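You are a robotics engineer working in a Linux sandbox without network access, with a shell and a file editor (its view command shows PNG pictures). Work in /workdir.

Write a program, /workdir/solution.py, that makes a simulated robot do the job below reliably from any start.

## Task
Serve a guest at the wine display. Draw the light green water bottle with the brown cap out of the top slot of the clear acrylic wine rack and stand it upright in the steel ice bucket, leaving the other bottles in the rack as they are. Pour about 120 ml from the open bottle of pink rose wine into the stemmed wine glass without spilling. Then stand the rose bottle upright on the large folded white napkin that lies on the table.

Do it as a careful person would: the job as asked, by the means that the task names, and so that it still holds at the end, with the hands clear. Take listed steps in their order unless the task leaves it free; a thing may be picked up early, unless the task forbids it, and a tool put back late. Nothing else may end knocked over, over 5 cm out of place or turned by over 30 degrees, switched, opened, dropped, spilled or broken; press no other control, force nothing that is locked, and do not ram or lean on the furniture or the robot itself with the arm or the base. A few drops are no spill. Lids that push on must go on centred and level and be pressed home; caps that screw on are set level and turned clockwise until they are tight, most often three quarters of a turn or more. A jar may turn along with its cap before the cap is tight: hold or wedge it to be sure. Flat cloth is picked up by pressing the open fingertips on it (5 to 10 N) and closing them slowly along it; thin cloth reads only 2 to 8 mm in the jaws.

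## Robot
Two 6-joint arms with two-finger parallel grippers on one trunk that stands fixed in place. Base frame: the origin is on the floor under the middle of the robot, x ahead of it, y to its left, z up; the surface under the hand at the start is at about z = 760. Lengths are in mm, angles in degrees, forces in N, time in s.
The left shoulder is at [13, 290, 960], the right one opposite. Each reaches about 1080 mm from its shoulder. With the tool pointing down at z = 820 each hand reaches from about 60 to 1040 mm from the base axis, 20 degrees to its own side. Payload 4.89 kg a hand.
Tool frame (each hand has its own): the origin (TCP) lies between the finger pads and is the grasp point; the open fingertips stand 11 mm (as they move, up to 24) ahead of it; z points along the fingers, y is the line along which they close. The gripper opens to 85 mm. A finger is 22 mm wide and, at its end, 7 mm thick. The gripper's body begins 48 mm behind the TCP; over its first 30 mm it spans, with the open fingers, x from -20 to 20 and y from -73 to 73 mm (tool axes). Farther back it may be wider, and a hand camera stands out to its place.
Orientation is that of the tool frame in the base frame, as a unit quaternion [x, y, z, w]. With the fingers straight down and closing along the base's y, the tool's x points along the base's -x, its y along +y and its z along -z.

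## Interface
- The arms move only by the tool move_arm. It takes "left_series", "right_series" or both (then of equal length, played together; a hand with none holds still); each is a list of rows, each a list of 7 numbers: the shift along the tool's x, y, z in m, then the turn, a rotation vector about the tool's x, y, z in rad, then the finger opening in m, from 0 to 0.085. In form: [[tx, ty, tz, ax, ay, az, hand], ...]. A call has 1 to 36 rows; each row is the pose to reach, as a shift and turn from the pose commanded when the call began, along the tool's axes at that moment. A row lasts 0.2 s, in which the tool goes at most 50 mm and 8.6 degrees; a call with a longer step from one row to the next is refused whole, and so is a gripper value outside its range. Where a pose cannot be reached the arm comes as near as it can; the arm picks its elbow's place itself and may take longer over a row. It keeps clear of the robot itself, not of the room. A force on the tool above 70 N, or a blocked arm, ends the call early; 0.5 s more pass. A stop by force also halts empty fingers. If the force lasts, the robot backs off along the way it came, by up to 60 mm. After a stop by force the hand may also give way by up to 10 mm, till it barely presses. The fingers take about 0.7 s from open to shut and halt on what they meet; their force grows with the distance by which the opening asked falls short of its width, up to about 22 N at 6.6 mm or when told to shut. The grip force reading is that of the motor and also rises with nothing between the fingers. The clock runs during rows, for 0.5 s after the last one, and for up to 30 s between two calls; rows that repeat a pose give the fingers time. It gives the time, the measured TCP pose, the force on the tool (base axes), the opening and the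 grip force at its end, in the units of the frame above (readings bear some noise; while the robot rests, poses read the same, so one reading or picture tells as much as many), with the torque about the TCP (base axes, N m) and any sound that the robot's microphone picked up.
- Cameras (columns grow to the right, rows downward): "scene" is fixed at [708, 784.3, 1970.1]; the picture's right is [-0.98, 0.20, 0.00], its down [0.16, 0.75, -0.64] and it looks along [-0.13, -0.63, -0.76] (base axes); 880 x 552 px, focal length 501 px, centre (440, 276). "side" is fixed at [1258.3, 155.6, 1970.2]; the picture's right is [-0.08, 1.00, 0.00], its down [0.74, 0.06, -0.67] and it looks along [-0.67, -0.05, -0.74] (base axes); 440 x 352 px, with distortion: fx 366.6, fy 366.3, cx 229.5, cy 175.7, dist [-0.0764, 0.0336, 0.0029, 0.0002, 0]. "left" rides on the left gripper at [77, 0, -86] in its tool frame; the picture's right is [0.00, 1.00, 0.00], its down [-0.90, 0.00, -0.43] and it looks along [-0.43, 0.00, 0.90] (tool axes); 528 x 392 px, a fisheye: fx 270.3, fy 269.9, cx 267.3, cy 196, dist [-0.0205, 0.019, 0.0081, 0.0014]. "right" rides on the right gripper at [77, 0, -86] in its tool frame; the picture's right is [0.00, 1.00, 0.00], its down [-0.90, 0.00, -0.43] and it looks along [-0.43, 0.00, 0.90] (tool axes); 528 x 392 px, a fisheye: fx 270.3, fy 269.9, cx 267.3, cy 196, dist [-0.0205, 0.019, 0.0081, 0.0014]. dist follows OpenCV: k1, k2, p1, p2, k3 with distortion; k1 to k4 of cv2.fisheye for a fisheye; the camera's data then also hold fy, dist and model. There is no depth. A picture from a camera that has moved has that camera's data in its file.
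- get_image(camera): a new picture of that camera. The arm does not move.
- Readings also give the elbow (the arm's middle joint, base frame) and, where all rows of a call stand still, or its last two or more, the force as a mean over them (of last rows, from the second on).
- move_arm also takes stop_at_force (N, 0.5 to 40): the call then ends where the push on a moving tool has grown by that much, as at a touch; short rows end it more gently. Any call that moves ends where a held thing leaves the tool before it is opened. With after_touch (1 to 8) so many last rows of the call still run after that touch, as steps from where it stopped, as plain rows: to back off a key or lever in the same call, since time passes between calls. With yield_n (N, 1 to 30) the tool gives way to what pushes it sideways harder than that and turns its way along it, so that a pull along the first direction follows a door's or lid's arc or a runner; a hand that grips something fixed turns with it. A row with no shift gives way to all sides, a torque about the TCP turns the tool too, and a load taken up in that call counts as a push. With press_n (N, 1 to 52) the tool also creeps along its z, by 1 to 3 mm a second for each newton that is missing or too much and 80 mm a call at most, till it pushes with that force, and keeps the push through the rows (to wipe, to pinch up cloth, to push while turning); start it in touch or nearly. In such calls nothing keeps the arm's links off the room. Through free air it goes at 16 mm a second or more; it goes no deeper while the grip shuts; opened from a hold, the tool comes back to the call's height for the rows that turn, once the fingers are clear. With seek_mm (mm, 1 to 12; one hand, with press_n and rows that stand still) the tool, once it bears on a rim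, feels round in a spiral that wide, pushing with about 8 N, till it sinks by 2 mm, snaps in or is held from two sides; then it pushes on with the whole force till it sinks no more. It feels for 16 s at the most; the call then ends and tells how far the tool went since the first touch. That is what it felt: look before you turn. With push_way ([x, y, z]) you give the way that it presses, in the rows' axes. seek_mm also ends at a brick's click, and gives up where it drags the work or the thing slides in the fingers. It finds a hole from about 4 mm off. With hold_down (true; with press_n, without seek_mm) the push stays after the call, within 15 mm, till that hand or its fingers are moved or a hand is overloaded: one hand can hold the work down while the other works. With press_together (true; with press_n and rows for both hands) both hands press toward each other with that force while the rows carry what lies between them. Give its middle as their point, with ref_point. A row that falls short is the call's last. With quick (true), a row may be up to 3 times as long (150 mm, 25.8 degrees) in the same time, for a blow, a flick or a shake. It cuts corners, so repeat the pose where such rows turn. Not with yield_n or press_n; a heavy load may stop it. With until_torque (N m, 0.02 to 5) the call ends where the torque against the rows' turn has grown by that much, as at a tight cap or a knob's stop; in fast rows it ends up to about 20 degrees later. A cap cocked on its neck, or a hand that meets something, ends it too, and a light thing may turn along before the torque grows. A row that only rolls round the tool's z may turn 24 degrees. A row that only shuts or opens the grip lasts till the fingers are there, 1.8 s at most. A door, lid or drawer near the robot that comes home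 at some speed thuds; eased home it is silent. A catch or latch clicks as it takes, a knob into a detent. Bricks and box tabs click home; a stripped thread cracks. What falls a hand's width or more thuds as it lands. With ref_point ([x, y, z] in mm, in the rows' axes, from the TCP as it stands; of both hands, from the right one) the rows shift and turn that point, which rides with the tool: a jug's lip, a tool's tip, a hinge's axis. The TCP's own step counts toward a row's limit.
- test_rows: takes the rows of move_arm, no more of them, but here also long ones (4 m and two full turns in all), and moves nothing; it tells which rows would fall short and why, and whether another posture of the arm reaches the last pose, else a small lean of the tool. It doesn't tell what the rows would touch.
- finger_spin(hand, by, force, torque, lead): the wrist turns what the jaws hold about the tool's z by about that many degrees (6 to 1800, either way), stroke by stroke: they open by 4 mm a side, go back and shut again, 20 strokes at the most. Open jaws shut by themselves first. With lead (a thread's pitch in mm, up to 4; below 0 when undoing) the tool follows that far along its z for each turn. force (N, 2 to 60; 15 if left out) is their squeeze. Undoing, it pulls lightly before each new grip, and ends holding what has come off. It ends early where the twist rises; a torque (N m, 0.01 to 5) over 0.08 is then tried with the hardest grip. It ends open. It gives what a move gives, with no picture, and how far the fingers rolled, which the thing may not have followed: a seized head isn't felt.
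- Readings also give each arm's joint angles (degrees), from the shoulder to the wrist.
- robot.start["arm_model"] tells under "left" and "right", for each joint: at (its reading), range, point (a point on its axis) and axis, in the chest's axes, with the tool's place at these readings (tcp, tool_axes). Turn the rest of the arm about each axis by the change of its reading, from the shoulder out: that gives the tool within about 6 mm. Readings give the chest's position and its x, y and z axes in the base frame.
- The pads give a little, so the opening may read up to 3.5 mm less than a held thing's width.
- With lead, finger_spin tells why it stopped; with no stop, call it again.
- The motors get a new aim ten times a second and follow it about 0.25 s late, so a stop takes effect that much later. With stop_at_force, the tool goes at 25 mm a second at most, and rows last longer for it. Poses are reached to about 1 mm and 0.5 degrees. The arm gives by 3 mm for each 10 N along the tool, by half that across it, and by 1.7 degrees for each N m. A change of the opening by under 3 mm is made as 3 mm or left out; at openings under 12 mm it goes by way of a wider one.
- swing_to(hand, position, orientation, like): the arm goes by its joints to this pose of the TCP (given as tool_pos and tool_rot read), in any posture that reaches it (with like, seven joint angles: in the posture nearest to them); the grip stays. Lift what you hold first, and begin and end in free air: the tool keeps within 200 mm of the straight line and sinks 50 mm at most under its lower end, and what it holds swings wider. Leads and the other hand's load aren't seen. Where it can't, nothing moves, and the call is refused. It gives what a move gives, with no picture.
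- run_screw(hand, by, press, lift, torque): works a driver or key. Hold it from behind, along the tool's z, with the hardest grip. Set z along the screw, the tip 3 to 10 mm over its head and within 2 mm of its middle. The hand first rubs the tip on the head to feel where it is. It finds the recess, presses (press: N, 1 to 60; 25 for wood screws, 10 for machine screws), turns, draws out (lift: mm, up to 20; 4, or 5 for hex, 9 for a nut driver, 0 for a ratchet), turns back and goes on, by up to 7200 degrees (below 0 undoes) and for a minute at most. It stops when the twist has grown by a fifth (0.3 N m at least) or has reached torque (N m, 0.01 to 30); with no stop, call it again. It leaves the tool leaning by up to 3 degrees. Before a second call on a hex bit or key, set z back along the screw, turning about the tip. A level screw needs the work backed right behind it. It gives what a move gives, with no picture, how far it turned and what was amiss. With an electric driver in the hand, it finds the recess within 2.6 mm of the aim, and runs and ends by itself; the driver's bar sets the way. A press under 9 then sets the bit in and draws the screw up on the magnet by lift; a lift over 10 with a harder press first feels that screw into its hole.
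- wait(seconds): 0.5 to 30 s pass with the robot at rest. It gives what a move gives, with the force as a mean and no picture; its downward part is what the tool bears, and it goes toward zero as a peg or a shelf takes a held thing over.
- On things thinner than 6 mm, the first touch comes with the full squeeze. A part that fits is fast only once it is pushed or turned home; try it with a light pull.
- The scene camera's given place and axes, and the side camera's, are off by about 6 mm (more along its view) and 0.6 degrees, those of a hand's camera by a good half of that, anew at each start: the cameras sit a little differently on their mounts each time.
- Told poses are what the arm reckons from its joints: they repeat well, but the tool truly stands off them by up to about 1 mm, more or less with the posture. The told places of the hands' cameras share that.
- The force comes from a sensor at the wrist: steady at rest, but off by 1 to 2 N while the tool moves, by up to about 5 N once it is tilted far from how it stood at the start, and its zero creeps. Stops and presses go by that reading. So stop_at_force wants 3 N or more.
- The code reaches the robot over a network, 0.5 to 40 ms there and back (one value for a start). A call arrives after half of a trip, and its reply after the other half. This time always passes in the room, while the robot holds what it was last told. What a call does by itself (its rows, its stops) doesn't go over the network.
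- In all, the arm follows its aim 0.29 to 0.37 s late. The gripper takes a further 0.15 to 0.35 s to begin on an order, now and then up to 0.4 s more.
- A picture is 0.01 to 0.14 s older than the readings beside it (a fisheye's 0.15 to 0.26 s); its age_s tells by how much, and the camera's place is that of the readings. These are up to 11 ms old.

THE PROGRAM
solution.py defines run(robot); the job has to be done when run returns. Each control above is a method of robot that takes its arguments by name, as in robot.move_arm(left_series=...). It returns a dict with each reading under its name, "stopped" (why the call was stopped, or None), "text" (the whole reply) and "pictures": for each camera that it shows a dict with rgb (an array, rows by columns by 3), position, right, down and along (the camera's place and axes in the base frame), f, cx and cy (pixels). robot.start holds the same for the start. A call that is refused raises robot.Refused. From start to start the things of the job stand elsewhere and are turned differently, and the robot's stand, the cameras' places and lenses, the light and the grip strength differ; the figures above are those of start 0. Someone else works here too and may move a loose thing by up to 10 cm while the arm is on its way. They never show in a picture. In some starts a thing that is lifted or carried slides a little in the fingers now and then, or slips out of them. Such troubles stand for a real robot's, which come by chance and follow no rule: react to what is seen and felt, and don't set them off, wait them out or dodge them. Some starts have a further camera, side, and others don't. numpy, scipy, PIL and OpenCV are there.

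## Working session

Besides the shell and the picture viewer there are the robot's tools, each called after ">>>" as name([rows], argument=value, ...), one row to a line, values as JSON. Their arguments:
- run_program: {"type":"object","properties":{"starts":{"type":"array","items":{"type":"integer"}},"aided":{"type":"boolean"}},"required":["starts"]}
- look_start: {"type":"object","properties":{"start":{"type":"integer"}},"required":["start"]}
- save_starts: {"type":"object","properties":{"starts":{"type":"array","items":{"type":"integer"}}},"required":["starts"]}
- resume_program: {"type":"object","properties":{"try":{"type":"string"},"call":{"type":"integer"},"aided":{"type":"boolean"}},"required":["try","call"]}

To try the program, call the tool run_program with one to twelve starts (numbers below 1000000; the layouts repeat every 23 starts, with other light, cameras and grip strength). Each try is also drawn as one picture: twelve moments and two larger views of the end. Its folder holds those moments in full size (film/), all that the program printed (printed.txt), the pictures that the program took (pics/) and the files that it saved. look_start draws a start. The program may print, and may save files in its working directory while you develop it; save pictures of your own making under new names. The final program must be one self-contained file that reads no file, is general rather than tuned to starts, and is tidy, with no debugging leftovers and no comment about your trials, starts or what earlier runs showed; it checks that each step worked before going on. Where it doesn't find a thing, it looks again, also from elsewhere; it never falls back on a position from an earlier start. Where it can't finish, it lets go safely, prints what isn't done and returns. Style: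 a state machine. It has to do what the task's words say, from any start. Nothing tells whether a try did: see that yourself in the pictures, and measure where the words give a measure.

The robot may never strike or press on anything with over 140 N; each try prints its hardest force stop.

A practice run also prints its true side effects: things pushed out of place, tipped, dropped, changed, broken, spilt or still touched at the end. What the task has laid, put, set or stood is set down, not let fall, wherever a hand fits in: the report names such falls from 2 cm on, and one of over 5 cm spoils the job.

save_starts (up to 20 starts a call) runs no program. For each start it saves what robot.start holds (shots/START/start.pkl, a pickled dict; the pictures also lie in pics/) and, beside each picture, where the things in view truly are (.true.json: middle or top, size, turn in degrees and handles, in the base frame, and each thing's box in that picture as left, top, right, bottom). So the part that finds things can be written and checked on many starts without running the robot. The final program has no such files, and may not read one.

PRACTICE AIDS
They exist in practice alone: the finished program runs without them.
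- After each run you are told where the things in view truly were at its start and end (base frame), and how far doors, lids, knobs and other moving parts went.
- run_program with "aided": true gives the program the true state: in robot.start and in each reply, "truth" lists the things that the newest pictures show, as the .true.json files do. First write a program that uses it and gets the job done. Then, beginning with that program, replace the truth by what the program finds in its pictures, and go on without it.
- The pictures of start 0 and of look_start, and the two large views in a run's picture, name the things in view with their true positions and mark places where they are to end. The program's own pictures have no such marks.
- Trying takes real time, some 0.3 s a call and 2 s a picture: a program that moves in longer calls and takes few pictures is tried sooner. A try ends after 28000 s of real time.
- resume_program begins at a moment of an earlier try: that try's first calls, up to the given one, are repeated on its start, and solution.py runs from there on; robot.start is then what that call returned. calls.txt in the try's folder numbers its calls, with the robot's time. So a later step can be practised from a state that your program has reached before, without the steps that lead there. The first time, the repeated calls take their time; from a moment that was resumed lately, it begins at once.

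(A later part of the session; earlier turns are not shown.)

>>> run_program(starts=[7027,7028,7029,7030,7031,7032,7033,7034,7035,7037,7017,7019], aided=true)

```text
start 7027: the program ran to its end; ended at 189 s after 118 calls; force stops 0; side effects: spilled 117 ml or g; travel rose is still touched; something was spilt; picture: runs/032_start7027/film.png
truly, at the start (base frame, mm): mineral water bottle middle [796.0, 47.0, 1203.0], turned 90.0 degrees; wine bucket top [523.0, 177.0, 764.0], turned -126.0 degrees; rose wine bottle middle [233.0, 210.0, 908.0], turned -9.0 degrees; wine glass middle [504.0, -36.0, 862.0], turned 9.0 degrees; folded napkin middle [330.0, -195.0, 763.0], turned 82.0 degrees; screw cap middle [662.0, 47.0, 1202.0], turned 90.0 degrees
truly, at the end (base frame, mm): mineral water bottle middle [525.0, 175.0, 904.0], turned 134.0 degrees; rose wine bottle middle [266.0, -112.0, 1248.0], turned -10.0 degrees; wine glass middle [504.0, -36.0, 862.0], turned 9.0 degrees; folded napkin middle [330.0, -195.0, 763.0], turned 82.0 degrees; screw cap middle [524.0, 175.0, 1038.0], turned 134.0 degrees; screw cap middle [653.0, 123.0, 1127.0], turned 90.0 degrees; foil capsule middle [684.0, 47.0, 1051.0], turned 90.0 degrees; ice bucket handle middle [476.0, 213.0, 927.0], turned to 93.0 degrees (shut 93.0, open -93.0); foil capsule middle [669.0, -30.0, 979.0], turned 90.0 degrees; screw cap middle [671.0, 47.0, 900.0], turned 90.0 degrees; ice bucket middle [523.0, 177.0, 855.0], turned -126.0 degrees; white wine bottle middle [798.0, 123.0, 1128.0], turned 90.0 degrees; acrylic wine rack middle [846.0, 47.0, 1072.0], turned -90.0 degrees; gold-topped wine bottle middle [807.0, 47.0, 1051.0], turned 90.0 degrees; bottle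 opener middle [750.0, 375.0, 1247.0], turned -15.0 degrees; cocktail napkin middle [851.0, 87.0, 1321.0], its own corners [[798.0, 137.0, 1319.0], [797.0, 135.0, 1320.0], [798.0, 134.0, 1320.0], [799.0, 136.0, 1321.0]], 26% lying open
truly, parts that move: ice bucket handle turns from 93 (shut) to -93 (open) degrees: 93 at the start, 93 to 93 on the way, 93 at the end
offset [-81. -26.   0.] room 47
full 642
Not done or not confirmed: the wine is poured; the rose bottle stands on the napkin

start 7028: the program ran to its end; ended at 211 s after 125 calls; force stops 0; side effects: spilled 118 ml or g; travel rose is still touched; something was spilt; picture: runs/032_start7028/film.png
truly, at the start (base frame, mm): mineral water bottle middle [846.0, -3.0, 1203.0], turned 90.0 degrees; wine bucket top [433.0, 336.0, 764.0], turned 175.0 degrees; rose wine bottle middle [430.0, -97.0, 908.0], turned 149.0 degrees; wine glass middle [622.0, -89.0, 862.0], turned 131.0 degrees; folded napkin middle [318.0, -288.0, 763.0], turned 9.0 degrees
truly, at the end (base frame, mm): mineral water bottle middle [435.0, 338.0, 904.0], turned 135.0 degrees; rose wine bottle middle [691.0, -310.0, 1224.0], turned 171.0 degrees; wine glass middle [622.0, -89.0, 862.0], turned 131.0 degrees; folded napkin middle [318.0, -288.0, 763.0], turned 9.0 degrees; screw cap middle [703.0, 73.0, 1127.0], turned 90.0 degrees; foil capsule middle [734.0, -3.0, 1051.0], turned 90.0 degrees; foil capsule middle [719.0, -80.0, 979.0], turned 90.0 degrees; screw cap middle [721.0, -3.0, 900.0], turned 90.0 degrees; cocktail napkin middle [901.0, -81.0, 1321.0], its own corners [[848.0, -31.0, 1319.0], [847.0, -33.0, 1320.0], [848.0, -34.0, 1320.0], [850.0, -32.0, 1321.0]], 26% lying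 open; white wine bottle middle [848.0, 73.0, 1128.0], turned 90.0 degrees; acrylic wine rack middle [897.0, -3.0, 1072.0], turned -90.0 degrees; gold-topped wine bottle middle [857.0, -3.0, 1051.0], turned 90.0 degrees; marble board middle [901.0, -23.0, 1312.0], turned -88.0 degrees; cocktail napkin middle [901.0, 37.0, 1321.0], its own corners [[848.0, 87.0, 1319.0], [847.0, 85.0, 1320.0], [848.0, 84.0, 1320.0], [850.0, 86.0, 1321.0]], 26% lying open; black-labelled wine bottle middle [845.0, -80.0, 979.0], turned 90.0 degrees; screw cap middle [435.0, 338.0, 1038.0], turned 135.0 degrees
truly, parts that move: ice bucket handle turns from 93 (shut) to -93 (open) degrees: 93 at the start, 93 to 93 on the way, 93 at the end
offset [ 26. -81.   0.] room 55
full 525
Not done or not confirmed: the wine is poured; the rose bottle stands on the napkin

start 7029: the program ran to its end; ended at 201 s after 119 calls; force stops 0; side effects: spilled 118 ml or g; travel rose is still touched; something was spilt; picture: runs/032_start7029/film.png
truly, at the start (base frame, mm): mineral water bottle middle [846.0, 47.0, 1203.0], turned 90.0 degrees; wine bucket top [539.0, 274.0, 764.0], turned 173.0 degrees; rose wine bottle middle [361.0, 93.0, 908.0], turned 46.0 degrees; wine glass middle [520.0, 79.0, 862.0], turned -90.0 degrees; folded napkin middle [320.0, -167.0, 763.0], turned -172.0 degrees
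truly, at the end (base frame, mm): mineral water bottle middle [542.0, 277.0, 904.0], turned 133.0 degrees; rose wine bottle middle [341.0, 42.0, 1249.0], turned 43.0 degrees; wine glass middle [520.0, 79.0, 862.0], turned -90.0 degrees; folded napkin middle [320.0, -167.0, 763.0], turned -172.0 degrees; screw cap middle [542.0, 277.0, 1038.0], turned 133.0 degrees; screw cap middle [703.0, 123.0, 1127.0], turned 90.0 degrees; foil capsule middle [734.0, 47.0, 1051.0], turned 90.0 degrees; ice bucket handle middle [547.0, 332.0, 927.0], turned to 93.0 degrees (shut 93.0, open -93.0); bottle opener middle [800.0, 375.0, 1247.0], turned -15.0 degrees; ice bucket middle [539.0, 274.0, 855.0], turned 173.0 degrees; foil capsule middle [719.0, -30.0, 979.0], turned 90.0 degrees; screw cap middle [721.0, 47.0, 900.0], turned 90.0 degrees; bottle stopper middle [785.0, 415.0, 1009.0], turned -102.0 degrees; white wine bottle middle [848.0, 123.0, 1128.0], turned 90.0 degrees; acrylic wine rack middle [896.0, 47.0, 1072.0], turned -90.0 degrees; gold-topped wine bottle middle [857.0, 47.0, 1051.0], turned 90.0 degrees
truly, parts that move: ice bucket handle turns from 93 (shut) to -93 (open) degrees: 93 at the start, 93 to 93 on the way, 93 at the end
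offset [-16. -73.  -0.] room 40
full 594
Not done or not confirmed: the wine is poured; the rose bottle stands on the napkin

start 7030: the program ran to its end; ended at 190 s after 118 calls; force stops 0; side effects: spilled 119 ml or g; travel rose is still touched; something was spilt; picture: runs/032_start7030/film.png
truly, at the start (base frame, mm): mineral water bottle middle [796.0, -3.0, 1203.0], turned 90.0 degrees; wine bucket top [417.0, 209.0, 764.0], turned -26.0 degrees; rose wine bottle middle [301.0, 27.0, 908.0], turned 86.0 degrees; wine glass middle [534.0, -106.0, 862.0], turned 102.0 degrees; folded napkin middle [306.0, -374.0, 763.0], turned -3.0 degrees; screw cap middle [662.0, -3.0, 1202.0], turned 90.0 degrees; foil capsule middle [669.0, -79.0, 979.0], turned 90.0 degrees; foil capsule middle [684.0, -3.0, 1051.0], turned 90.0 degrees; screw cap middle [653.0, 74.0, 1127.0], turned 90.0 degrees; cocktail napkin middle [851.0, -81.0, 1321.0], its own corners [[798.0, -31.0, 1319.0], [797.0, -33.0, 1320.0], [798.0, -34.0, 1320.0], [800.0, -32.0, 1321.0]], 26% lying open; marble board middle [851.0, -23.0, 1312.0], turned -88.0 degrees
truly, at the end (base frame, mm): mineral water bottle middle [414.0, 202.0, 904.0], turned 132.0 degrees; rose wine bottle middle [356.0, -65.0, 1249.0], turned 68.0 degrees; wine glass middle [534.0, -106.0, 862.0], turned 102.0 degrees; folded napkin middle [306.0, -374.0, 763.0], turned -3.0 degrees; screw cap middle [653.0, 74.0, 1127.0], turned 90.0 degrees; foil capsule middle [684.0, -3.0, 1051.0], turned 90.0 degrees; screw cap middle [414.0, 202.0, 1038.0], turned 132.0 degrees; foil capsule middle [669.0, -79.0, 979.0], turned 90.0 degrees; ice bucket handle middle [390.0, 157.0, 927.0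], turned to 93.0 degrees (shut 93.0, open -93.0); screw cap middle [671.0, -3.0, 900.0], turned 90.0 degrees; white wine bottle middle [798.0, 74.0, 1128.0], turned 90.0 degrees; acrylic wine rack middle [846.0, -3.0, 1072.0], turned -90.0 degrees; ice bucket middle [417.0, 209.0, 855.0], turned -26.0 degrees; gold-topped wine bottle middle [807.0, -3.0, 1051.0], turned 90.0 degrees; bottle opener middle [750.0, 325.0, 1247.0], turned -15.0 degrees; cocktail napkin middle [851.0, 37.0, 1321.0], its own corners [[798.0, 87.0, 1319.0], [797.0, 85.0, 1320.0], [798.0, 84.0, 1320.0], [800.0, 86.0, 1321.0]], 26% lying open
truly, parts that move: ice bucket handle turns from 93 (shut) to -93 (open) degrees: 93 at the start, 93 to 93 on the way, 93 at the end
offset [-16.  73.   0.] room 40
full 587
Not done or not confirmed: the wine is poured; the rose bottle stands on the napkin

start 7031: the program ran to its end; ended at 202 s after 121 calls; force stops 0; side effects: spilled 127 ml or g; travel rose is still touched; something was spilt; picture: runs/032_start7031/film.png
truly, at the start (base frame, mm): mineral water bottle middle [846.0, -3.0, 1203.0], turned 90.0 degrees; wine bucket top [383.0, 274.0, 764.0], turned 175.0 degrees; rose wine bottle middle [399.0, 58.0, 908.0], turned 102.0 degrees; wine glass middle [636.0, -3.0, 862.0], turned -2.0 degrees; folded napkin middle [359.0, -232.0, 763.0], turned 95.0 degrees; screw cap middle [712.0, -3.0, 1202.0], turned 90.0 degrees; foil capsule middle [719.0, -79.0, 979.0], turned 90.0 degrees; foil capsule middle [734.0, -3.0, 1051.0], turned 90.0 degrees; screw cap middle [703.0, 74.0, 1127.0], turned 90.0 degrees; cocktail napkin middle [901.0, -81.0, 1321.0], its own corners [[848.0, -31.0, 1319.0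], [847.0, -33.0, 1320.0], [848.0, -34.0, 1320.0], [850.0, -32.0, 1321.0]], 26% lying open
truly, at the end (base frame, mm): mineral water bottle middle [386.0, 276.0, 904.0], turned 133.0 degrees; rose wine bottle middle [397.0, 75.0, 1249.0], turned 98.0 degrees; wine glass middle [636.0, -3.0, 862.0], turned -2.0 degrees; folded napkin middle [359.0, -232.0, 763.0], turned 95.0 degrees; screw cap middle [703.0, 73.0, 1127.0], turned 90.0 degrees; foil capsule middle [734.0, -3.0, 1051.0], turned 90.0 degrees; screw cap middle [386.0, 276.0, 1038.0], turned 133.0 degrees; bottle opener middle [800.0, 325.0, 1247.0], turned -15.0 degrees; bottle stopper middle [785.0, 365.0, 1009.0], turned -102.0 degrees; screw cap middle [721.0, -3.0, 900.0], turned 90.0 degrees; white wine bottle middle [848.0, 73.0, 1128.0], turned 90.0 degrees; foil capsule middle [719.0, -80.0, 979.0], turned 90.0 degrees; ice bucket handle middle [390.0, 333.0, 927.0], turned to 93.0 degrees (shut 93.0, open -93.0); booklet middle [816.0, 178.0, 855.0], turned 0.0 degrees; booklet middle [822.0, 192.0, 855.0], turned 0.0 degrees; wine list middle [824.0, 163.0, 855.0], its own corners [[733.0, 164.0, 764.0], [915.0, 164.0, 764.0], [915.0, 166.0, 946.0], [733.0, 167.0, 946.0]], 4% lying open
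truly, parts that move: ice bucket handle turns from 93 (shut) to -93 (open) degrees: 93 at the start, 93 to 93 on the way, 93 at the end
offset [-81.  26.  -0.] room 55
full 546
Not done or not confirmed: the wine is poured; the rose bottle stands on the napkin

start 7032: the program ran to its end; ended at 201 s after 121 calls; force stops 0; side effects: spilled 117 ml or g; travel rose is still touched; something was spilt; picture: runs/032_start7032/film.png
truly, at the start (base frame, mm): mineral water bottle middle [846.0, -3.0, 1203.0], turned 90.0 degrees; wine bucket top [381.0, 223.0, 764.0], turned -36.0 degrees; rose wine bottle middle [579.0, 81.0, 908.0], turned 142.0 degrees; wine glass middle [587.0, -119.0, 862.0], turned 169.0 degrees; folded napkin middle [376.0, -297.0, 763.0], turned -69.0 degrees; screw cap middle [712.0, -3.0, 1202.0], turned 90.0 degrees; foil capsule middle [719.0, -79.0, 979.0], turned 90.0 degrees; foil capsule middle [734.0, -3.0, 1051.0], turned 90.0 degrees; screw cap middle [703.0, 74.0, 1127.0], turned 90.0 degrees; cocktail napkin middle [901.0, -81.0, 1321.0], its own corners [[848.0, -31.0, 1319.0], [847.0, -33.0, 1320.0], [848.0, -34.0, 1320.0], [850.0, -32.0, 1321.0]], 26% lying open
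truly, at the end (base frame, mm): mineral water bottle middle [377.0, 222.0, 904.0], turned 132.0 degrees; rose wine bottle middle [406.0, -82.0, 1249.0], turned 161.0 degrees; wine glass middle [587.0, -119.0, 862.0], turned 169.0 degrees; folded napkin middle [376.0, -297.0, 763.0], turned -69.0 degrees; screw cap middle [703.0, 73.0, 1127.0], turned 90.0 degrees; foil capsule middle [734.0, -4.0, 1051.0], turned 90.0 degrees; foil capsule middle [719.0, -80.0, 979.0], turned 90.0 degrees; screw cap middle [721.0, -4.0, 900.0], turned 90.0 degrees; screw cap middle [377.0, 222.0, 1038.0], turned 132.0 degrees; white wine bottle middle [848.0, 73.0, 1128.0], turned 90.0 degrees; acrylic wine rack middle [897.0, -3.0, 1072.0], turned -90.0 degrees; gold-topped wine bottle middle [857.0, -3.0, 1051.0], turned 90.0 degrees; ice bucket handle middle [346.0, 176.0, 927.0], turned to 93.0 degrees (shut 93.0, open -93.0); booklet middle [816.0, 178.0, 855.0], turned 0.0 degrees; wine list middle [824.0, 163.0, 855.0], its own corners [[733.0, 164.0, 764.0], [915.0, 164.0, 764.0], [915.0, 166.0, 946.0], [733.0, 167.0, 946.0]], 4% lying open; booklet middle [822.0, 192.0, 855.0], turned 0.0 degrees
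truly, parts that move: ice bucket handle turns from 93 (shut) to -93 (open) degrees: 93 at the start, 93 to 93 on the way, 93 at the end
offset [-44. -61.  -0.] room 40
full 601
Not done or not confirmed: the wine is poured; the rose bottle stands on the napkin

start 7033: the program ran to its end; ended at 201 s after 122 calls; force stops 0; side effects: spilled 116 ml or g; travel rose is still touched; something was spilt; picture: runs/032_start7033/film.png
truly, at the start (base frame, mm): mineral water bottle middle [846.0, -103.0, 1203.0], turned 90.0 degrees; wine bucket top [429.0, 200.0, 764.0], turned -12.0 degrees; rose wine bottle middle [368.0, -13.0, 908.0], turned 59.0 degrees; wine glass middle [578.0, -239.0, 862.0], turned 17.0 degrees; folded napkin middle [392.0, -331.0, 763.0], turned 43.0 degrees; bottle opener middle [800.0, 225.0, 1247.0], turned -15.0 degrees; wooden block sign middle [780.0, 430.0, 1265.0], turned -86.0 degrees; bottle stopper middle [780.0, 385.0, 1073.0], turned -80.0 degrees; ice bucket handle middle [416.0, 143.0, 927.0], turned to 93.0 degrees (shut 93.0, open -93.0); bottle stopper middle [785.0, 265.0, 1009.0], turned -102.0 degrees; screw cap middle [703.0, -26.0, 1127.0], turned 90.0 degrees; ice bucket middle [429.0, 200.0, 855.0], turned -12.0 degrees; screw cap middle [712.0, -103.0, 1202.0], turned 90.0 degrees; whisky bottle middle [780.0, 385.0, 943.0], turned -80.0 degrees; stemless wine glass middle [790.0, 620.0, 1289.0], turned -80.0 degrees
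truly, at the end (base frame, mm): mineral water bottle middle [427.0, 190.0, 904.0], turned 132.0 degrees; rose wine bottle middle [424.0, -148.0, 1249.0], turned 78.0 degrees; wine glass middle [578.0, -239.0, 862.0], turned 17.0 degrees; folded napkin middle [392.0, -331.0, 763.0], turned 43.0 degrees; screw cap middle [703.0, -27.0, 1127.0], turned 90.0 degrees; foil capsule middle [734.0, -103.0, 1051.0], turned 90.0 degrees; foil capsule middle [719.0, -180.0, 979.0], turned 90.0 degrees; screw cap middle [721.0, -103.0, 900.0], turned 90.0 degrees; white wine bottle middle [848.0, -27.0, 1128.0], turned 90.0 degrees; acrylic wine rack middle [896.0, -103.0, 1072.0], turned -90.0 degrees; gold-topped wine bottle middle [857.0, -103.0, 1051.0], turned 90.0 degrees; marble board middle [901.0, -123.0, 1312.0], turned -88.0 degrees; black-labelled wine bottle middle [845.0, -180.0, 979.0], turned 90.0 degrees; cocktail napkin middle [901.0, -63.0, 1321.0], its own corners [[848.0, -13.0, 1319.0], [847.0, -15.0, 1320.0], [848.0, -16.0, 1320.0], [850.0, -14.0, 1321.0]], 26% lying open; screw cap middle [427.0, 190.0, 1038.0], turned 132.0 degrees; cocktail napkin middle [901.0, -181.0, 1321.0], its own corners [[848.0, -131.0, 1319.0], [847.0, -133.0, 1320.0], [848.0, -134.0, 1320.0], [850.0, -132.0, 1321.0]], 26% lying open
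truly, parts that move: ice bucket handle turns from 93 (shut) to -93 (open) degrees: 93 at the start, 93 to 93 on the way, 93 at the end
offset [ 8. 75.  0.] room 40
full 499
Not done or not confirmed: the wine is poured; the rose bottle stands on the napkin

start 7034: the program ran to its end; ended at 201 s after 122 calls; force stops 0; side effects: spilled 127 ml or g; travel rose is still touched; something was spilt; picture: runs/032_start7034/film.png
truly, at the start (base frame, mm): mineral water bottle middle [796.0, -3.0, 1203.0], turned 90.0 degrees; wine bucket top [435.0, 59.0, 764.0], turned 74.0 degrees; rose wine bottle middle [274.0, 46.0, 908.0], turned 98.0 degrees; wine glass middle [323.0, -127.0, 862.0], turned 89.0 degrees; folded napkin middle [306.0, -421.0, 763.0], turned 122.0 degrees; bottle opener middle [750.0, 325.0, 1247.0], turned -15.0 degrees; screw cap middle [653.0, 74.0, 1127.0], turned 90.0 degrees; screw cap middle [662.0, -3.0, 1202.0], turned 90.0 degrees; bottle stopper middle [735.0, 365.0, 1009.0], turned -102.0 degrees; wooden block sign middle [730.0, 530.0, 1265.0], turned -86.0 degrees; bottle stopper middle [730.0, 485.0, 1073.0], turned -80.0 degrees; foil capsule middle [684.0, -3.0, 1051.0], turned 90.0 degrees; ice bucket handle middle [491.0, 42.0, 927.0], turned to 93.0 degrees (shut 93.0, open -93.0); white wine bottle middle [798.0, 74.0, 1128.0], turned 90.0 degrees; cocktail book middle [920.0, 385.0, 1248.0], turned -93.0 degrees; cocktail book middle [920.0, 385.0, 1272.0], turned -90.0 degrees
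truly, at the end (base frame, mm): mineral water bottle middle [436.0, 55.0, 904.0], turned 133.0 degrees; rose wine bottle middle [168.0, -42.0, 1249.0], turned 98.0 degrees; wine glass middle [323.0, -127.0, 862.0], turned 89.0 degrees; folded napkin middle [306.0, -421.0, 763.0], turned 122.0 degrees; screw cap middle [436.0, 55.0, 1038.0], turned 133.0 degrees; screw cap middle [653.0, 73.0, 1127.0], turned 90.0 degrees; ice bucket handle middle [491.0, 42.0, 927.0], turned to 93.0 degrees (shut 93.0, open -93.0); foil capsule middle [684.0, -4.0, 1051.0], turned 90.0 degrees; foil capsule middle [669.0, -80.0, 979.0], turned 90.0 degrees; ice bucket middle [435.0, 59.0, 855.0], turned 74.0 degrees; screw cap middle [671.0, -4.0, 900.0], turned 90.0 degrees; dip dish middle [520.0, -260.0, 780.0], turned -90.0 degrees; acrylic wine rack middle [846.0, -3.0, 1072.0], turned -90.0 degrees; gold-topped wine bottle middle [807.0, -3.0, 1051.0], turned 90.0 degrees; cocktail napkin middle [851.0, -81.0, 1321.0], its own corners [[798.0, -32.0, 1319.0], [797.0, -33.0, 1320.0], [798.0, -35.0, 1320.0], [800.0, -33.0, 1321.0]], 26% lying open
truly, parts that move: ice bucket handle turns from 93 (shut) to -93 (open) degrees: 93 at the start, 93 to 93 on the way, 93 at the end
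offset [-61. -44.  -0.] room 40
full 490
Not done or not confirmed: the wine is poured; the rose bottle stands on the napkin

start 7035: the program ran to its end; ended at 208 s after 116 calls; force stops 0; side effects: spilled 120 ml or g; travel rose is still touched; something was spilt; picture: runs/032_start7035/film.png
truly, at the start (base frame, mm): mineral water bottle middle [846.0, -3.0, 1203.0], turned 90.0 degrees; wine bucket top [540.0, 205.0, 764.0], turned -81.0 degrees; rose wine bottle middle [302.0, 92.0, 908.0], turned -166.0 degrees; wine glass middle [517.0, -92.0, 862.0], turned -110.0 degrees; folded napkin middle [374.0, -424.0, 763.0], turned 166.0 degrees; bottle opener middle [800.0, 325.0, 1247.0], turned -15.0 degrees; screw cap middle [703.0, 73.0, 1127.0], turned 90.0 degrees; ice bucket handle middle [482.0, 197.0, 927.0], turned to 93.0 degrees (shut 93.0, open -93.0); screw cap middle [712.0, -3.0, 1202.0], turned 90.0 degrees; bottle stopper middle [785.0, 365.0, 1009.0], turned -102.0 degrees; wooden block sign middle [780.0, 530.0, 1265.0], turned -86.0 degrees; bottle stopper middle [780.0, 485.0, 1073.0], turned -80.0 degrees; ice bucket middle [540.0, 205.0, 855.0], turned -81.0 degrees; foil capsule middle [734.0, -3.0, 1051.0], turned 90.0 degrees; white wine bottle middle [848.0, 73.0, 1128.0], turned 90.0 degrees
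truly, at the end (base frame, mm): mineral water bottle middle [540.0, 196.0, 904.0], turned 133.0 degrees; rose wine bottle middle [297.0, 35.0, 1248.0], turned 174.0 degrees; wine glass middle [517.0, -92.0, 862.0], turned -110.0 degrees; folded napkin middle [374.0, -424.0, 763.0], turned 166.0 degrees; screw cap middle [703.0, 73.0, 1127.0], turned 90.0 degrees; screw cap middle [540.0, 196.0, 1038.0], turned 133.0 degrees; foil capsule middle [734.0, -3.0, 1051.0], turned 90.0 degrees; ice bucket handle middle [482.0, 197.0, 927.0], turned to 93.0 degrees (shut 93.0, open -93.0); foil capsule middle [719.0, -80.0, 979.0], turned 90.0 degrees; screw cap middle [721.0, -3.0, 900.0], turned 90.0 degrees; ice bucket middle [540.0, 205.0, 855.0], turned -81.0 degrees; white wine bottle middle [848.0, 73.0, 1128.0], turned 90.0 degrees; acrylic wine rack middle [897.0, -3.0, 1072.0], turned -90.0 degrees; bottle opener middle [800.0, 325.0, 1247.0], turned -15.0 degrees; gold-topped wine bottle middle [857.0, -3.0, 1051.0], turned 90.0 degrees; bottle stopper middle [785.0, 365.0, 1009.0], turned -102.0 degrees
truly, parts that move: ice bucket handle turns from 93 (shut) to -93 (open) degrees: 93 at the start, 93 to 93 on the way, 93 at the end
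offset [-74.  43.  -0.] room 55
full 696
Not done or not confirmed: the wine is poured; the rose bottle stands on the napkin

start 7037: the program ran to its end; ended at 198 s after 115 calls; force stops 0; side effects: spilled 118 ml or g; travel rose is still touched; something was spilt; picture: runs/032_start7037/film.png
truly, at the start (base frame, mm): mineral water bottle middle [846.0, -3.0, 1203.0], turned 90.0 degrees; wine bucket top [486.0, 233.0, 764.0], turned 3.0 degrees; rose wine bottle middle [317.0, -9.0, 908.0], turned -5.0 degrees; wine glass middle [593.0, -38.0, 862.0], turned 54.0 degrees; folded napkin middle [339.0, -278.0, 763.0], turned -117.0 degrees
truly, at the end (base frame, mm): mineral water bottle middle [485.0, 232.0, 904.0], turned 133.0 degrees; rose wine bottle middle [445.0, -239.0, 1249.0], turned -7.0 degrees; wine glass middle [593.0, -38.0, 862.0], turned 54.0 degrees; folded napkin middle [339.0, -278.0, 763.0], turned -117.0 degrees; screw cap middle [703.0, 73.0, 1127.0], turned 90.0 degrees; screw cap middle [485.0, 232.0, 1038.0], turned 133.0 degrees; foil capsule middle [734.0, -4.0, 1051.0], turned 90.0 degrees; ice bucket handle middle [488.0, 174.0, 927.0], turned to 93.0 degrees (shut 93.0, open -93.0); foil capsule middle [719.0, -80.0, 979.0], turned 90.0 degrees; screw cap middle [721.0, -4.0, 900.0], turned 90.0 degrees; bottle opener middle [800.0, 325.0, 1247.0], turned -15.0 degrees; white wine bottle middle [848.0, 73.0, 1128.0], turned 90.0 degrees; ice bucket middle [486.0, 233.0, 855.0], turned 3.0 degrees; acrylic wine rack middle [896.0, -3.0, 1072.0], turned -90.0 degrees; gold-topped wine bottle middle [857.0, -3.0, 1051.0], turned 90.0 degrees; bottle stopper middle [785.0, 365.0, 1009.0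], turned -102.0 degrees
truly, parts that move: ice bucket handle turns from 93 (shut) to -93 (open) degrees: 93 at the start, 93 to 93 on the way, 93 at the end
offset [-50. -69.   0.] room 52
full 554
Not done or not confirmed: the wine is poured; the rose bottle stands on the napkin

start 7017: the program ran to its end; ended at 301 s after 144 calls; force stops 0; side effects: spilled 113 ml or g; travel rose is still touched; something was spilt; picture: runs/032_start7017/film.png
truly, at the start (base frame, mm): mineral water bottle middle [796.0, -3.0, 1203.0], turned 90.0 degrees; wine bucket top [433.0, 176.0, 764.0], turned 81.0 degrees; rose wine bottle middle [227.0, 72.0, 908.0], turned 90.0 degrees; wine glass middle [512.0, -57.0, 862.0], turned -25.0 degrees; folded napkin middle [322.0, -143.0, 763.0], turned -28.0 degrees; screw cap middle [662.0, -3.0, 1202.0], turned 90.0 degrees
truly, at the end (base frame, mm): mineral water bottle middle [438.0, 172.0, 904.0], turned 135.0 degrees; rose wine bottle middle [367.0, -259.0, 1244.0], turned 99.0 degrees; wine glass middle [512.0, -57.0, 862.0], turned -25.0 degrees; folded napkin middle [322.0, -143.0, 763.0], turned -28.0 degrees; screw cap middle [653.0, 73.0, 1127.0], turned 90.0 degrees; foil capsule middle [684.0, -3.0, 1051.0], turned 90.0 degrees; screw cap middle [438.0, 172.0, 1038.0], turned 135.0 degrees; foil capsule middle [669.0, -80.0, 979.0], turned 90.0 degrees; ice bucket handle middle [491.0, 166.0, 927.0], turned to 93.0 degrees (shut 93.0, open -93.0); screw cap middle [671.0, -3.0, 900.0], turned 90.0 degrees; white wine bottle middle [798.0, 73.0, 1128.0], turned 90.0 degrees; acrylic wine rack middle [846.0, -3.0, 1072.0], turned -90.0 degrees; gold-topped wine bottle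 middle [807.0, -3.0, 1051.0], turned 90.0 degrees; marble board middle [851.0, -23.0, 1312.0], turned -88.0 degrees; cocktail napkin middle [851.0, 37.0, 1321.0], its own corners [[798.0, 87.0, 1319.0], [797.0, 85.0, 1320.0], [798.0, 84.0, 1320.0], [800.0, 86.0, 1321.0]], 26% lying open; bottle opener middle [750.0, 325.0, 1247.0], turned -15.0 degrees
truly, parts that move: ice bucket handle turns from 93 (shut) to -93 (open) degrees: 93 at the start, 93 to 93 on the way, 93 at the end
lift_rose: the rose bottle has slipped in the jaws
offset [-50. -69.   0.] room 49
full 694
Not done or not confirmed: the wine is poured; the rose bottle stands on the napkin

start 7019: the program ran to its end; ended at 201 s after 120 calls; force stops 0; side effects: spilled 119 ml or g; travel rose is still touched; something was spilt; picture: runs/032_start7019/film.png
truly, at the start (base frame, mm): mineral water bottle middle [846.0, -53.0, 1203.0], turned 90.0 degrees; wine bucket top [430.0, 239.0, 764.0], turned 25.0 degrees; rose wine bottle middle [483.0, 42.0, 908.0], turned 54.0 degrees; wine glass middle [624.0, -104.0, 862.0], turned 153.0 degrees; folded napkin middle [355.0, -189.0, 763.0], turned -155.0 degrees; screw cap middle [712.0, -53.0, 1202.0], turned 90.0 degrees; foil capsule middle [719.0, -129.0, 979.0], turned 90.0 degrees; foil capsule middle [734.0, -53.0, 1051.0], turned 90.0 degrees; screw cap middle [703.0, 24.0, 1127.0], turned 90.0 degrees; cocktail napkin middle [901.0, -131.0, 1321.0], its own corners [[848.0, -81.0, 1319.0], [847.0, -83.0, 1320.0], [848.0, -84.0, 1320.0], [850.0, -82.0, 1321.0]], 26% lying open; marble board middle [901.0, -73.0, 1312.0], turned -88.0 degrees
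truly, at the end (base frame, mm): mineral water bottle middle [432.0, 233.0, 904.0], turned 131.0 degrees; rose wine bottle middle [400.0, -5.0, 1242.0], turned 56.0 degrees; wine glass middle [624.0, -104.0, 862.0], turned 153.0 degrees; folded napkin middle [355.0, -189.0, 763.0], turned -155.0 degrees; screw cap middle [703.0, 23.0, 1127.0], turned 90.0 degrees; foil capsule middle [734.0, -53.0, 1051.0], turned 90.0 degrees; screw cap middle [432.0, 233.0, 1038.0], turned 131.0 degrees; ice bucket handle middle [454.0, 185.0, 927.0], turned to 93.0 degrees (shut 93.0, open -93.0); foil capsule middle [719.0, -130.0, 979.0], turned 90.0 degrees; screw cap middle [721.0, -53.0, 900.0], turned 90.0 degrees; white wine bottle middle [848.0, 23.0, 1128.0], turned 90.0 degrees; bottle opener middle [800.0, 275.0, 1247.0], turned -15.0 degrees; acrylic wine rack middle [896.0, -53.0, 1072.0], turned -90.0 degrees; gold-topped wine bottle middle [857.0, -53.0, 1051.0], turned 90.0 degrees; ice bucket middle [430.0, 239.0, 855.0], turned 25.0 degrees; booklet middle [816.0, 128.0, 855.0], turned 0.0 degrees
truly, parts that move: ice bucket handle turns from 93 (shut) to -93 (open) degrees: 93 at the start, 93 to 93 on the way, 93 at the end
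offset [-78.  35.  -0.] room 55
full 557
Not done or not confirmed: the wine is poured; the rose bottle stands on the napkin
```

```bash
cd /workdir && cp dev/solution_final_bd65.py solution.py && md5sum solution.py runs/031_start7034/solution.py && python3 -c "print([(s,s%23) for s in range(9000,9030)])" && ls runs | grep -c "_start90"
```

```text
bd65bfcbcdc882f40c3a80e844119610  solution.py
bd65bfcbcdc882f40c3a80e844119610  runs/031_start7034/solution.py
[(9000, 7), (9001, 8), (9002, 9), (9003, 10), (9004, 11), (9005, 12), (9006, 13), (9007, 14), (9008, 15), (9009, 16), (9010, 17), (9011, 18), (9012, 19), (9013, 20), (9014, 21), (9015, 22), (9016, 0), (9017, 1), (9018, 2), (9019, 3), (9020, 4), (9021, 5), (9022, 6), (9023, 7), (9024, 8), (9025, 9), (9026, 10), (9027, 11), (9028, 12), (9029, 13)]
0
```

>>> run_program(starts=[9000,9002,9004,9006,9008,9010,9012,9015,9017,9019,9021,9022])

```text
start 9000: the program ran to its end; ended at 243 s after 143 calls; force stops 0; side effects: none; picture: runs/033_start9000/film.png
truly, at the start (base frame, mm): mineral water bottle middle [846.0, -53.0, 1203.0], turned 90.0 degrees; wine bucket top [358.0, 285.0, 764.0], turned 90.0 degrees; rose wine bottle middle [280.0, -21.0, 908.0], turned 29.0 degrees; wine glass middle [576.0, -31.0, 862.0], turned -164.0 degrees; folded napkin middle [366.0, -261.0, 763.0], turned 47.0 degrees; bottle opener middle [800.0, 275.0, 1247.0], turned -15.0 degrees; ice bucket handle middle [417.0, 284.0, 927.0], turned to 93.0 degrees (shut 93.0, open -93.0); wooden block sign middle [780.0, 480.0, 1265.0], turned -86.0 degrees; screw cap middle [703.0, 24.0, 1127.0], turned 90.0 degrees; bottle stopper middle [780.0, 435.0, 1073.0], turned -80.0 degrees; bottle stopper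 middle [785.0, 315.0, 1009.0], turned -102.0 degrees; screw cap middle [712.0, -53.0, 1202.0], turned 90.0 degrees; ice bucket middle [358.0, 285.0, 855.0], turned 90.0 degrees; foil capsule middle [734.0, -53.0, 1051.0], turned 90.0 degrees; whisky bottle middle [780.0, 435.0, 943.0], turned -80.0 degrees
truly, at the end (base frame, mm): mineral water bottle middle [353.0, 272.0, 904.0], turned 132.0 degrees; rose wine bottle middle [361.0, -259.0, 915.0], turned 47.0 degrees; wine glass middle [576.0, -31.0, 862.0], turned -164.0 degrees; folded napkin middle [366.0, -261.0, 763.0], turned 47.0 degrees; screw cap middle [353.0, 272.0, 1038.0], turned 132.0 degrees
truly, parts that move: ice bucket handle turns from 93 (shut) to -93 (open) degrees: 93 at the start, 93 to 93 on the way, 93 at the end
The guest is served.

start 9002: the program ran to its end; ended at 255 s after 151 calls; force stops 0; side effects: none; picture: runs/033_start9002/film.png
truly, at the start (base frame, mm): mineral water bottle middle [846.0, -3.0, 1203.0], turned 90.0 degrees; wine bucket top [425.0, 316.0, 764.0], turned -54.0 degrees; rose wine bottle middle [562.0, -21.0, 908.0], turned 105.0 degrees; wine glass middle [517.0, 94.0, 862.0], turned 95.0 degrees; folded napkin middle [321.0, -219.0, 763.0], turned 48.0 degrees; screw cap middle [712.0, -3.0, 1202.0], turned 90.0 degrees; foil capsule middle [719.0, -79.0, 979.0], turned 90.0 degrees; foil capsule middle [734.0, -3.0, 1051.0], turned 90.0 degrees; screw cap middle [703.0, 74.0, 1127.0], turned 90.0 degrees; cocktail napkin middle [901.0, -81.0, 1321.0], its own corners [[848.0, -31.0, 1319.0], [847.0, -33.0, 1320.0], [848.0, -34.0, 1320.0], [850.0, -32.0, 1321.0]], 26% lying open
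truly, at the end (base frame, mm): mineral water bottle middle [425.0, 309.0, 904.0], turned 134.0 degrees; rose wine bottle middle [313.0, -219.0, 915.0], turned 140.0 degrees; wine glass middle [517.0, 94.0, 862.0], turned 95.0 degrees; folded napkin middle [321.0, -219.0, 763.0], turned 48.0 degrees; screw cap middle [425.0, 309.0, 1038.0], turned 134.0 degrees
truly, parts that move: ice bucket handle turns from 93 (shut) to -93 (open) degrees: 93 at the start, 93 to 93 on the way, 93 at the end; middle table drawer slides from 0 (shut) to 330 (open) mm: 0 at the start, 0 to 0 on the way, 0 at the end; right table drawer slides from 0 (shut) to 330 (open) mm: 0 at the start, 0 to 0 on the way, 0 at the end
The guest is served.

start 9004: the program ran to its end; ended at 242 s after 145 calls; force stops 0; side effects: none; picture: runs/033_start9004/film.png
truly, at the start (base frame, mm): mineral water bottle middle [846.0, -203.0, 1203.0], turned 90.0 degrees; wine bucket top [328.0, 260.0, 764.0], turned 77.0 degrees; rose wine bottle middle [312.0, -128.0, 908.0], turned -62.0 degrees; wine glass middle [648.0, -174.0, 862.0], turned -7.0 degrees; folded napkin middle [388.0, -470.0, 763.0], turned -62.0 degrees; wooden block sign middle [780.0, 330.0, 1265.0], turned -86.0 degrees; bottle stopper middle [780.0, 285.0, 1073.0], turned -80.0 degrees; bottle opener middle [800.0, 125.0, 1247.0], turned -15.0 degrees; ice bucket handle middle [385.0, 245.0, 927.0], turned to 93.0 degrees (shut 93.0, open -93.0); bottle stopper middle [785.0, 165.0, 1009.0], turned -102.0 degrees; stemless wine glass middle [790.0, 520.0, 1289.0], turned -80.0 degrees; whisky bottle middle [780.0, 285.0, 943.0], turned -80.0 degrees; ice bucket middle [328.0, 260.0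, 855.0], turned 77.0 degrees
truly, at the end (base frame, mm): mineral water bottle middle [330.0, 267.0, 904.0], turned 141.0 degrees; rose wine bottle middle [386.0, -467.0, 915.0], turned -113.0 degrees; wine glass middle [648.0, -174.0, 862.0], turned -7.0 degrees; folded napkin middle [388.0, -470.0, 763.0], turned -62.0 degrees; screw cap middle [330.0, 267.0, 1038.0], turned 141.0 degrees
truly, parts that move: ice bucket handle turns from 93 (shut) to -93 (open) degrees: 93 at the start, 93 to 93 on the way, 93 at the end
The guest is served.

start 9006: the program ran to its end; ended at 264 s after 157 calls; force stops 0; side effects: none; picture: runs/033_start9006/film.png
truly, at the start (base frame, mm): mineral water bottle middle [846.0, -3.0, 1203.0], turned 90.0 degrees; wine bucket top [433.0, 336.0, 764.0], turned 175.0 degrees; rose wine bottle middle [430.0, -97.0, 908.0], turned 149.0 degrees; wine glass middle [622.0, -89.0, 862.0], turned 131.0 degrees; folded napkin middle [318.0, -288.0, 763.0], turned 9.0 degrees; screw cap middle [712.0, -3.0, 1202.0], turned 90.0 degrees
truly, at the end (base frame, mm): mineral water bottle middle [435.0, 339.0, 904.0], turned 138.0 degrees; wine bucket top [433.0, 336.0, 764.0], turned 175.0 degrees; rose wine bottle middle [318.0, -286.0, 915.0], turned -96.0 degrees; wine glass middle [622.0, -89.0, 862.0], turned 131.0 degrees; folded napkin middle [318.0, -288.0, 763.0], turned 9.0 degrees
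truly, parts that move: ice bucket handle turns from 93 (shut) to -93 (open) degrees: 93 at the start, 93 to 93 on the way, 93 at the end
The guest is served.

start 9008: the program ran to its end; ended at 291 s after 168 calls; force stops 0; side effects: none; picture: runs/033_start9008/film.png
truly, at the start (base frame, mm): mineral water bottle middle [796.0, -3.0, 1203.0], turned 90.0 degrees; wine bucket top [417.0, 209.0, 764.0], turned -26.0 degrees; rose wine bottle middle [301.0, 27.0, 908.0], turned 86.0 degrees; wine glass middle [534.0, -106.0, 862.0], turned 102.0 degrees; folded napkin middle [306.0, -374.0, 763.0], turned -3.0 degrees; screw cap middle [662.0, -3.0, 1202.0], turned 90.0 degrees; foil capsule middle [669.0, -79.0, 979.0], turned 90.0 degrees; foil capsule middle [684.0, -3.0, 1051.0], turned 90.0 degrees; screw cap middle [653.0, 74.0, 1127.0], turned 90.0 degrees; cocktail napkin middle [851.0, -81.0, 1321.0], its own corners [[798.0, -31.0, 1319.0], [797.0, -33.0, 1320.0], [798.0, -34.0, 1320.0], [800.0, -32.0, 1321.0]], 26% lying open; marble board middle [851.0, -23.0, 1312.0], turned -88.0 degrees
truly, at the end (base frame, mm): mineral water bottle middle [421.0, 211.0, 904.0], turned 136.0 degrees; rose wine bottle middle [302.0, -371.0, 915.0], turned 88.0 degrees; wine glass middle [534.0, -106.0, 862.0], turned 102.0 degrees; folded napkin middle [306.0, -374.0, 763.0], turned -3.0 degrees
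truly, parts that move: ice bucket handle turns from 93 (shut) to -93 (open) degrees: 93 at the start, 93 to 93 on the way, 93 at the end; table lamp button slides from 0 (shut) to 2 (open) mm: -0 at the start, -0 to -0 on the way, -0 at the end
lift_rose: the rose bottle has slipped in the jaws
The guest is served.

start 9010: the program ran to its end; ended at 129 s after 79 calls; force stops 0; side effects: none; picture: runs/033_start9010/film.png
truly, at the start (base frame, mm): mineral water bottle middle [846.0, -3.0, 1203.0], turned 90.0 degrees; wine bucket top [381.0, 223.0, 764.0], turned -36.0 degrees; rose wine bottle middle [579.0, 81.0, 908.0], turned 142.0 degrees; wine glass middle [587.0, -119.0, 862.0], turned 169.0 degrees; folded napkin middle [376.0, -297.0, 763.0], turned -69.0 degrees; bottle opener middle [800.0, 325.0, 1247.0], turned -15.0 degrees; screw cap middle [703.0, 74.0, 1127.0], turned 90.0 degrees; screw cap middle [712.0, -3.0, 1202.0], turned 90.0 degrees; bottle stopper middle [785.0, 365.0, 1009.0], turned -102.0 degrees; ice bucket handle middle [346.0, 176.0, 927.0], turned to 93.0 degrees (shut 93.0, open -93.0); wooden block sign middle [780.0, 530.0, 1265.0], turned -86.0 degrees; bottle stopper middle [780.0, 485.0, 1073.0], turned -80.0 degrees; foil capsule middle [719.0, -79.0, 979.0], turned 90.0 degrees; foil capsule middle [734.0, -3.0, 1051.0], turned 90.0 degrees; ice bucket middle [381.0, 223.0, 855.0], turned -36.0 degrees; white wine bottle middle [848.0, 74.0, 1128.0], turned 90.0 degrees
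truly, at the end (base frame, mm): mineral water bottle middle [368.0, -7.0, 900.0], turned 129.0 degrees; wine bucket top [381.0, 223.0, 764.0], turned -36.0 degrees; rose wine bottle middle [579.0, 81.0, 908.0], turned 142.0 degrees; wine glass middle [587.0, -119.0, 862.0], turned 169.0 degrees; folded napkin middle [376.0, -297.0, 763.0], turned -69.0 degrees
truly, parts that move: ice bucket handle turns from 93 (shut) to -93 (open) degrees: 93 at the start, 93 to 93 on the way, 93 at the end
hand_over: the cap is not to be seen from above
hand_over: the cap is not to be seen from above
hand_over: the cap is not to be seen from above
hand_over: the cap is not to be seen from above
hand_over: the cap is not to be seen from above
Not done or not confirmed: the water bottle stands in the bucket; the wine is poured; the rose bottle stands on the napkin

start 9012: the program ran to its end; ended at 251 s after 147 calls; force stops 0; side effects: none; picture: runs/033_start9012/film.png
truly, at the start (base frame, mm): mineral water bottle middle [796.0, -3.0, 1203.0], turned 90.0 degrees; wine bucket top [435.0, 59.0, 764.0], turned 74.0 degrees; rose wine bottle middle [274.0, 46.0, 908.0], turned 98.0 degrees; wine glass middle [323.0, -127.0, 862.0], turned 89.0 degrees; folded napkin middle [306.0, -421.0, 763.0], turned 122.0 degrees; bottle opener middle [750.0, 325.0, 1247.0], turned -15.0 degrees; screw cap middle [653.0, 74.0, 1127.0], turned 90.0 degrees; screw cap middle [662.0, -3.0, 1202.0], turned 90.0 degrees; bottle stopper middle [735.0, 365.0, 1009.0], turned -102.0 degrees; wooden block sign middle [730.0, 530.0, 1265.0], turned -86.0 degrees; bottle stopper middle [730.0, 485.0, 1073.0], turned -80.0 degrees; foil capsule middle [684.0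, -3.0, 1051.0], turned 90.0 degrees; ice bucket handle middle [491.0, 42.0, 927.0], turned to 93.0 degrees (shut 93.0, open -93.0); white wine bottle middle [798.0, 74.0, 1128.0], turned 90.0 degrees; cocktail book middle [920.0, 385.0, 1248.0], turned -93.0 degrees; cocktail book middle [920.0, 385.0, 1272.0], turned -90.0 degrees
truly, at the end (base frame, mm): mineral water bottle middle [438.0, 58.0, 904.0], turned 132.0 degrees; rose wine bottle middle [306.0, -420.0, 915.0], turned -142.0 degrees; wine glass middle [323.0, -127.0, 862.0], turned 89.0 degrees; folded napkin middle [306.0, -421.0, 763.0], turned 122.0 degrees
truly, parts that move: ice bucket handle turns from 93 (shut) to -93 (open) degrees: 93 at the start, 93 to 93 on the way, 93 at the end
The guest is served.

start 9015: the program ran to its end; ended at 232 s after 141 calls; force stops 0; side effects: none; picture: runs/033_start9015/film.png
truly, at the start (base frame, mm): mineral water bottle middle [846.0, -3.0, 1203.0], turned 90.0 degrees; wine bucket top [486.0, 233.0, 764.0], turned 3.0 degrees; rose wine bottle middle [317.0, -9.0, 908.0], turned -5.0 degrees; wine glass middle [593.0, -38.0, 862.0], turned 54.0 degrees; folded napkin middle [339.0, -278.0, 763.0], turned -117.0 degrees
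truly, at the end (base frame, mm): mineral water bottle middle [487.0, 226.0, 904.0], turned 133.0 degrees; wine bucket top [486.0, 233.0, 764.0], turned 3.0 degrees; rose wine bottle middle [334.0, -272.0, 915.0], turned -33.0 degrees; wine glass middle [593.0, -38.0, 862.0], turned 54.0 degrees; folded napkin middle [339.0, -278.0, 763.0], turned -117.0 degrees
truly, parts that move: ice bucket handle turns from 93 (shut) to -93 (open) degrees: 93 at the start, 93 to 93 on the way, 93 at the end
The guest is served.

start 9017: the program ran to its end; ended at 318 s after 180 calls; force stops 0; side effects: none; picture: runs/033_start9017/film.png
truly, at the start (base frame, mm): mineral water bottle middle [846.0, 47.0, 1203.0], turned 90.0 degrees; wine bucket top [504.0, 252.0, 764.0], turned -84.0 degrees; rose wine bottle middle [418.0, 19.0, 908.0], turned 107.0 degrees; wine glass middle [574.0, 58.0, 862.0], turned -25.0 degrees; folded napkin middle [372.0, -360.0, 763.0], turned 155.0 degrees
truly, at the end (base frame, mm): mineral water bottle middle [514.0, 250.0, 904.0], turned 132.0 degrees; rose wine bottle middle [373.0, -358.0, 915.0], turned 125.0 degrees; wine glass middle [574.0, 58.0, 862.0], turned -25.0 degrees; folded napkin middle [372.0, -360.0, 763.0], turned 155.0 degrees
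truly, parts that move: ice bucket handle turns from 93 (shut) to -93 (open) degrees: 93 at the start, 93 to 93 on the way, 93 at the end
lift_rose: the rose bottle has slipped in the jaws
The guest is served.

start 9019: the program ran to its end; ended at 245 s after 142 calls; force stops 0; side effects: none; picture: runs/033_start9019/film.png
truly, at the start (base frame, mm): mineral water bottle middle [846.0, -3.0, 1203.0], turned 90.0 degrees; wine bucket top [475.0, 161.0, 764.0], turned -79.0 degrees; rose wine bottle middle [308.0, -38.0, 908.0], turned 171.0 degrees; wine glass middle [517.0, -18.0, 862.0], turned -122.0 degrees; folded napkin middle [382.0, -295.0, 763.0], turned -65.0 degrees
truly, at the end (base frame, mm): mineral water bottle middle [467.0, 156.0, 904.0], turned 131.0 degrees; rose wine bottle middle [382.0, -295.0, 915.0], turned 151.0 degrees; wine glass middle [517.0, -18.0, 862.0], turned -122.0 degrees; folded napkin middle [382.0, -295.0, 763.0], turned -65.0 degrees
truly, parts that move: ice bucket handle turns from 93 (shut) to -93 (open) degrees: 93 at the start, 93 to 93 on the way, 93 at the end
The guest is served.

start 9021: the program ran to its end; ended at 246 s after 152 calls; force stops 0; side effects: none; picture: runs/033_start9021/film.png
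truly, at the start (base frame, mm): mineral water bottle middle [846.0, -103.0, 1203.0], turned 90.0 degrees; wine bucket top [327.0, 293.0, 764.0], turned -28.0 degrees; rose wine bottle middle [361.0, -121.0, 908.0], turned -111.0 degrees; wine glass middle [658.0, 8.0, 862.0], turned -177.0 degrees; folded napkin middle [371.0, -325.0, 763.0], turned -16.0 degrees; bottle opener middle [800.0, 225.0, 1247.0], turned -15.0 degrees; wooden block sign middle [780.0, 430.0, 1265.0], turned -86.0 degrees; bottle stopper middle [780.0, 385.0, 1073.0], turned -80.0 degrees; bottle stopper middle [785.0, 265.0, 1009.0], turned -102.0 degrees; ice bucket handle middle [298.0, 241.0, 927.0], turned to 93.0 degrees (shut 93.0, open -93.0); screw cap middle [703.0, -27.0, 1127.0], turned 90.0 degrees; ice bucket middle [327.0, 293.0, 855.0], turned -28.0 degrees; screw cap middle [712.0, -103.0, 1202.0], turned 90.0 degrees; whisky bottle middle [780.0, 385.0, 943.0], turned -80.0 degrees; stemless wine glass middle [790.0, 620.0, 1289.0], turned -80.0 degrees
truly, at the end (base frame, mm): mineral water bottle middle [331.0, 293.0, 904.0], turned 133.0 degrees; rose wine bottle middle [370.0, -322.0, 915.0], turned -177.0 degrees; wine glass middle [658.0, 8.0, 862.0], turned -177.0 degrees; folded napkin middle [371.0, -325.0, 763.0], turned -16.0 degrees; screw cap middle [331.0, 293.0, 1038.0], turned 133.0 degrees
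truly, parts that move: ice bucket handle turns from 93 (shut) to -93 (open) degrees: 93 at the start, 93 to 93 on the way, 93 at the end
The guest is served.

start 9022: the program ran to its end; ended at 253 s after 154 calls; force stops 0; side effects: none; picture: runs/033_start9022/film.png
truly, at the start (base frame, mm): mineral water bottle middle [896.0, -53.0, 1203.0], turned 90.0 degrees; wine bucket top [426.0, 37.0, 764.0], turned 169.0 degrees; rose wine bottle middle [606.0, 3.0, 908.0], turned 33.0 degrees; wine glass middle [601.0, -134.0, 862.0], turned 2.0 degrees; folded napkin middle [387.0, -232.0, 763.0], turned 30.0 degrees; bottle opener middle [850.0, 275.0, 1247.0], turned -15.0 degrees; ice bucket handle middle [438.0, 95.0, 927.0], turned to 93.0 degrees (shut 93.0, open -93.0); screw cap middle [753.0, 23.0, 1127.0], turned 90.0 degrees; wooden block sign middle [830.0, 480.0, 1265.0], turned -86.0 degrees; bottle stopper middle [830.0, 435.0, 1073.0], turned -80.0 degrees; bottle stopper middle [835.0, 315.0, 1009.0], turned -102.0 degrees; screw cap middle [762.0, -53.0, 1202.0], turned 90.0 degrees
truly, at the end (base frame, mm): mineral water bottle middle [428.0, 41.0, 904.0], turned 132.0 degrees; rose wine bottle middle [386.0, -237.0, 915.0], turned 108.0 degrees; wine glass middle [601.0, -134.0, 862.0], turned 2.0 degrees; folded napkin middle [387.0, -232.0, 763.0], turned 30.0 degrees
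truly, parts that move: ice bucket handle turns from 93 (shut) to -93 (open) degrees: 93 at the start, 93 to 93 on the way, 93 at the end
The guest is served.
```

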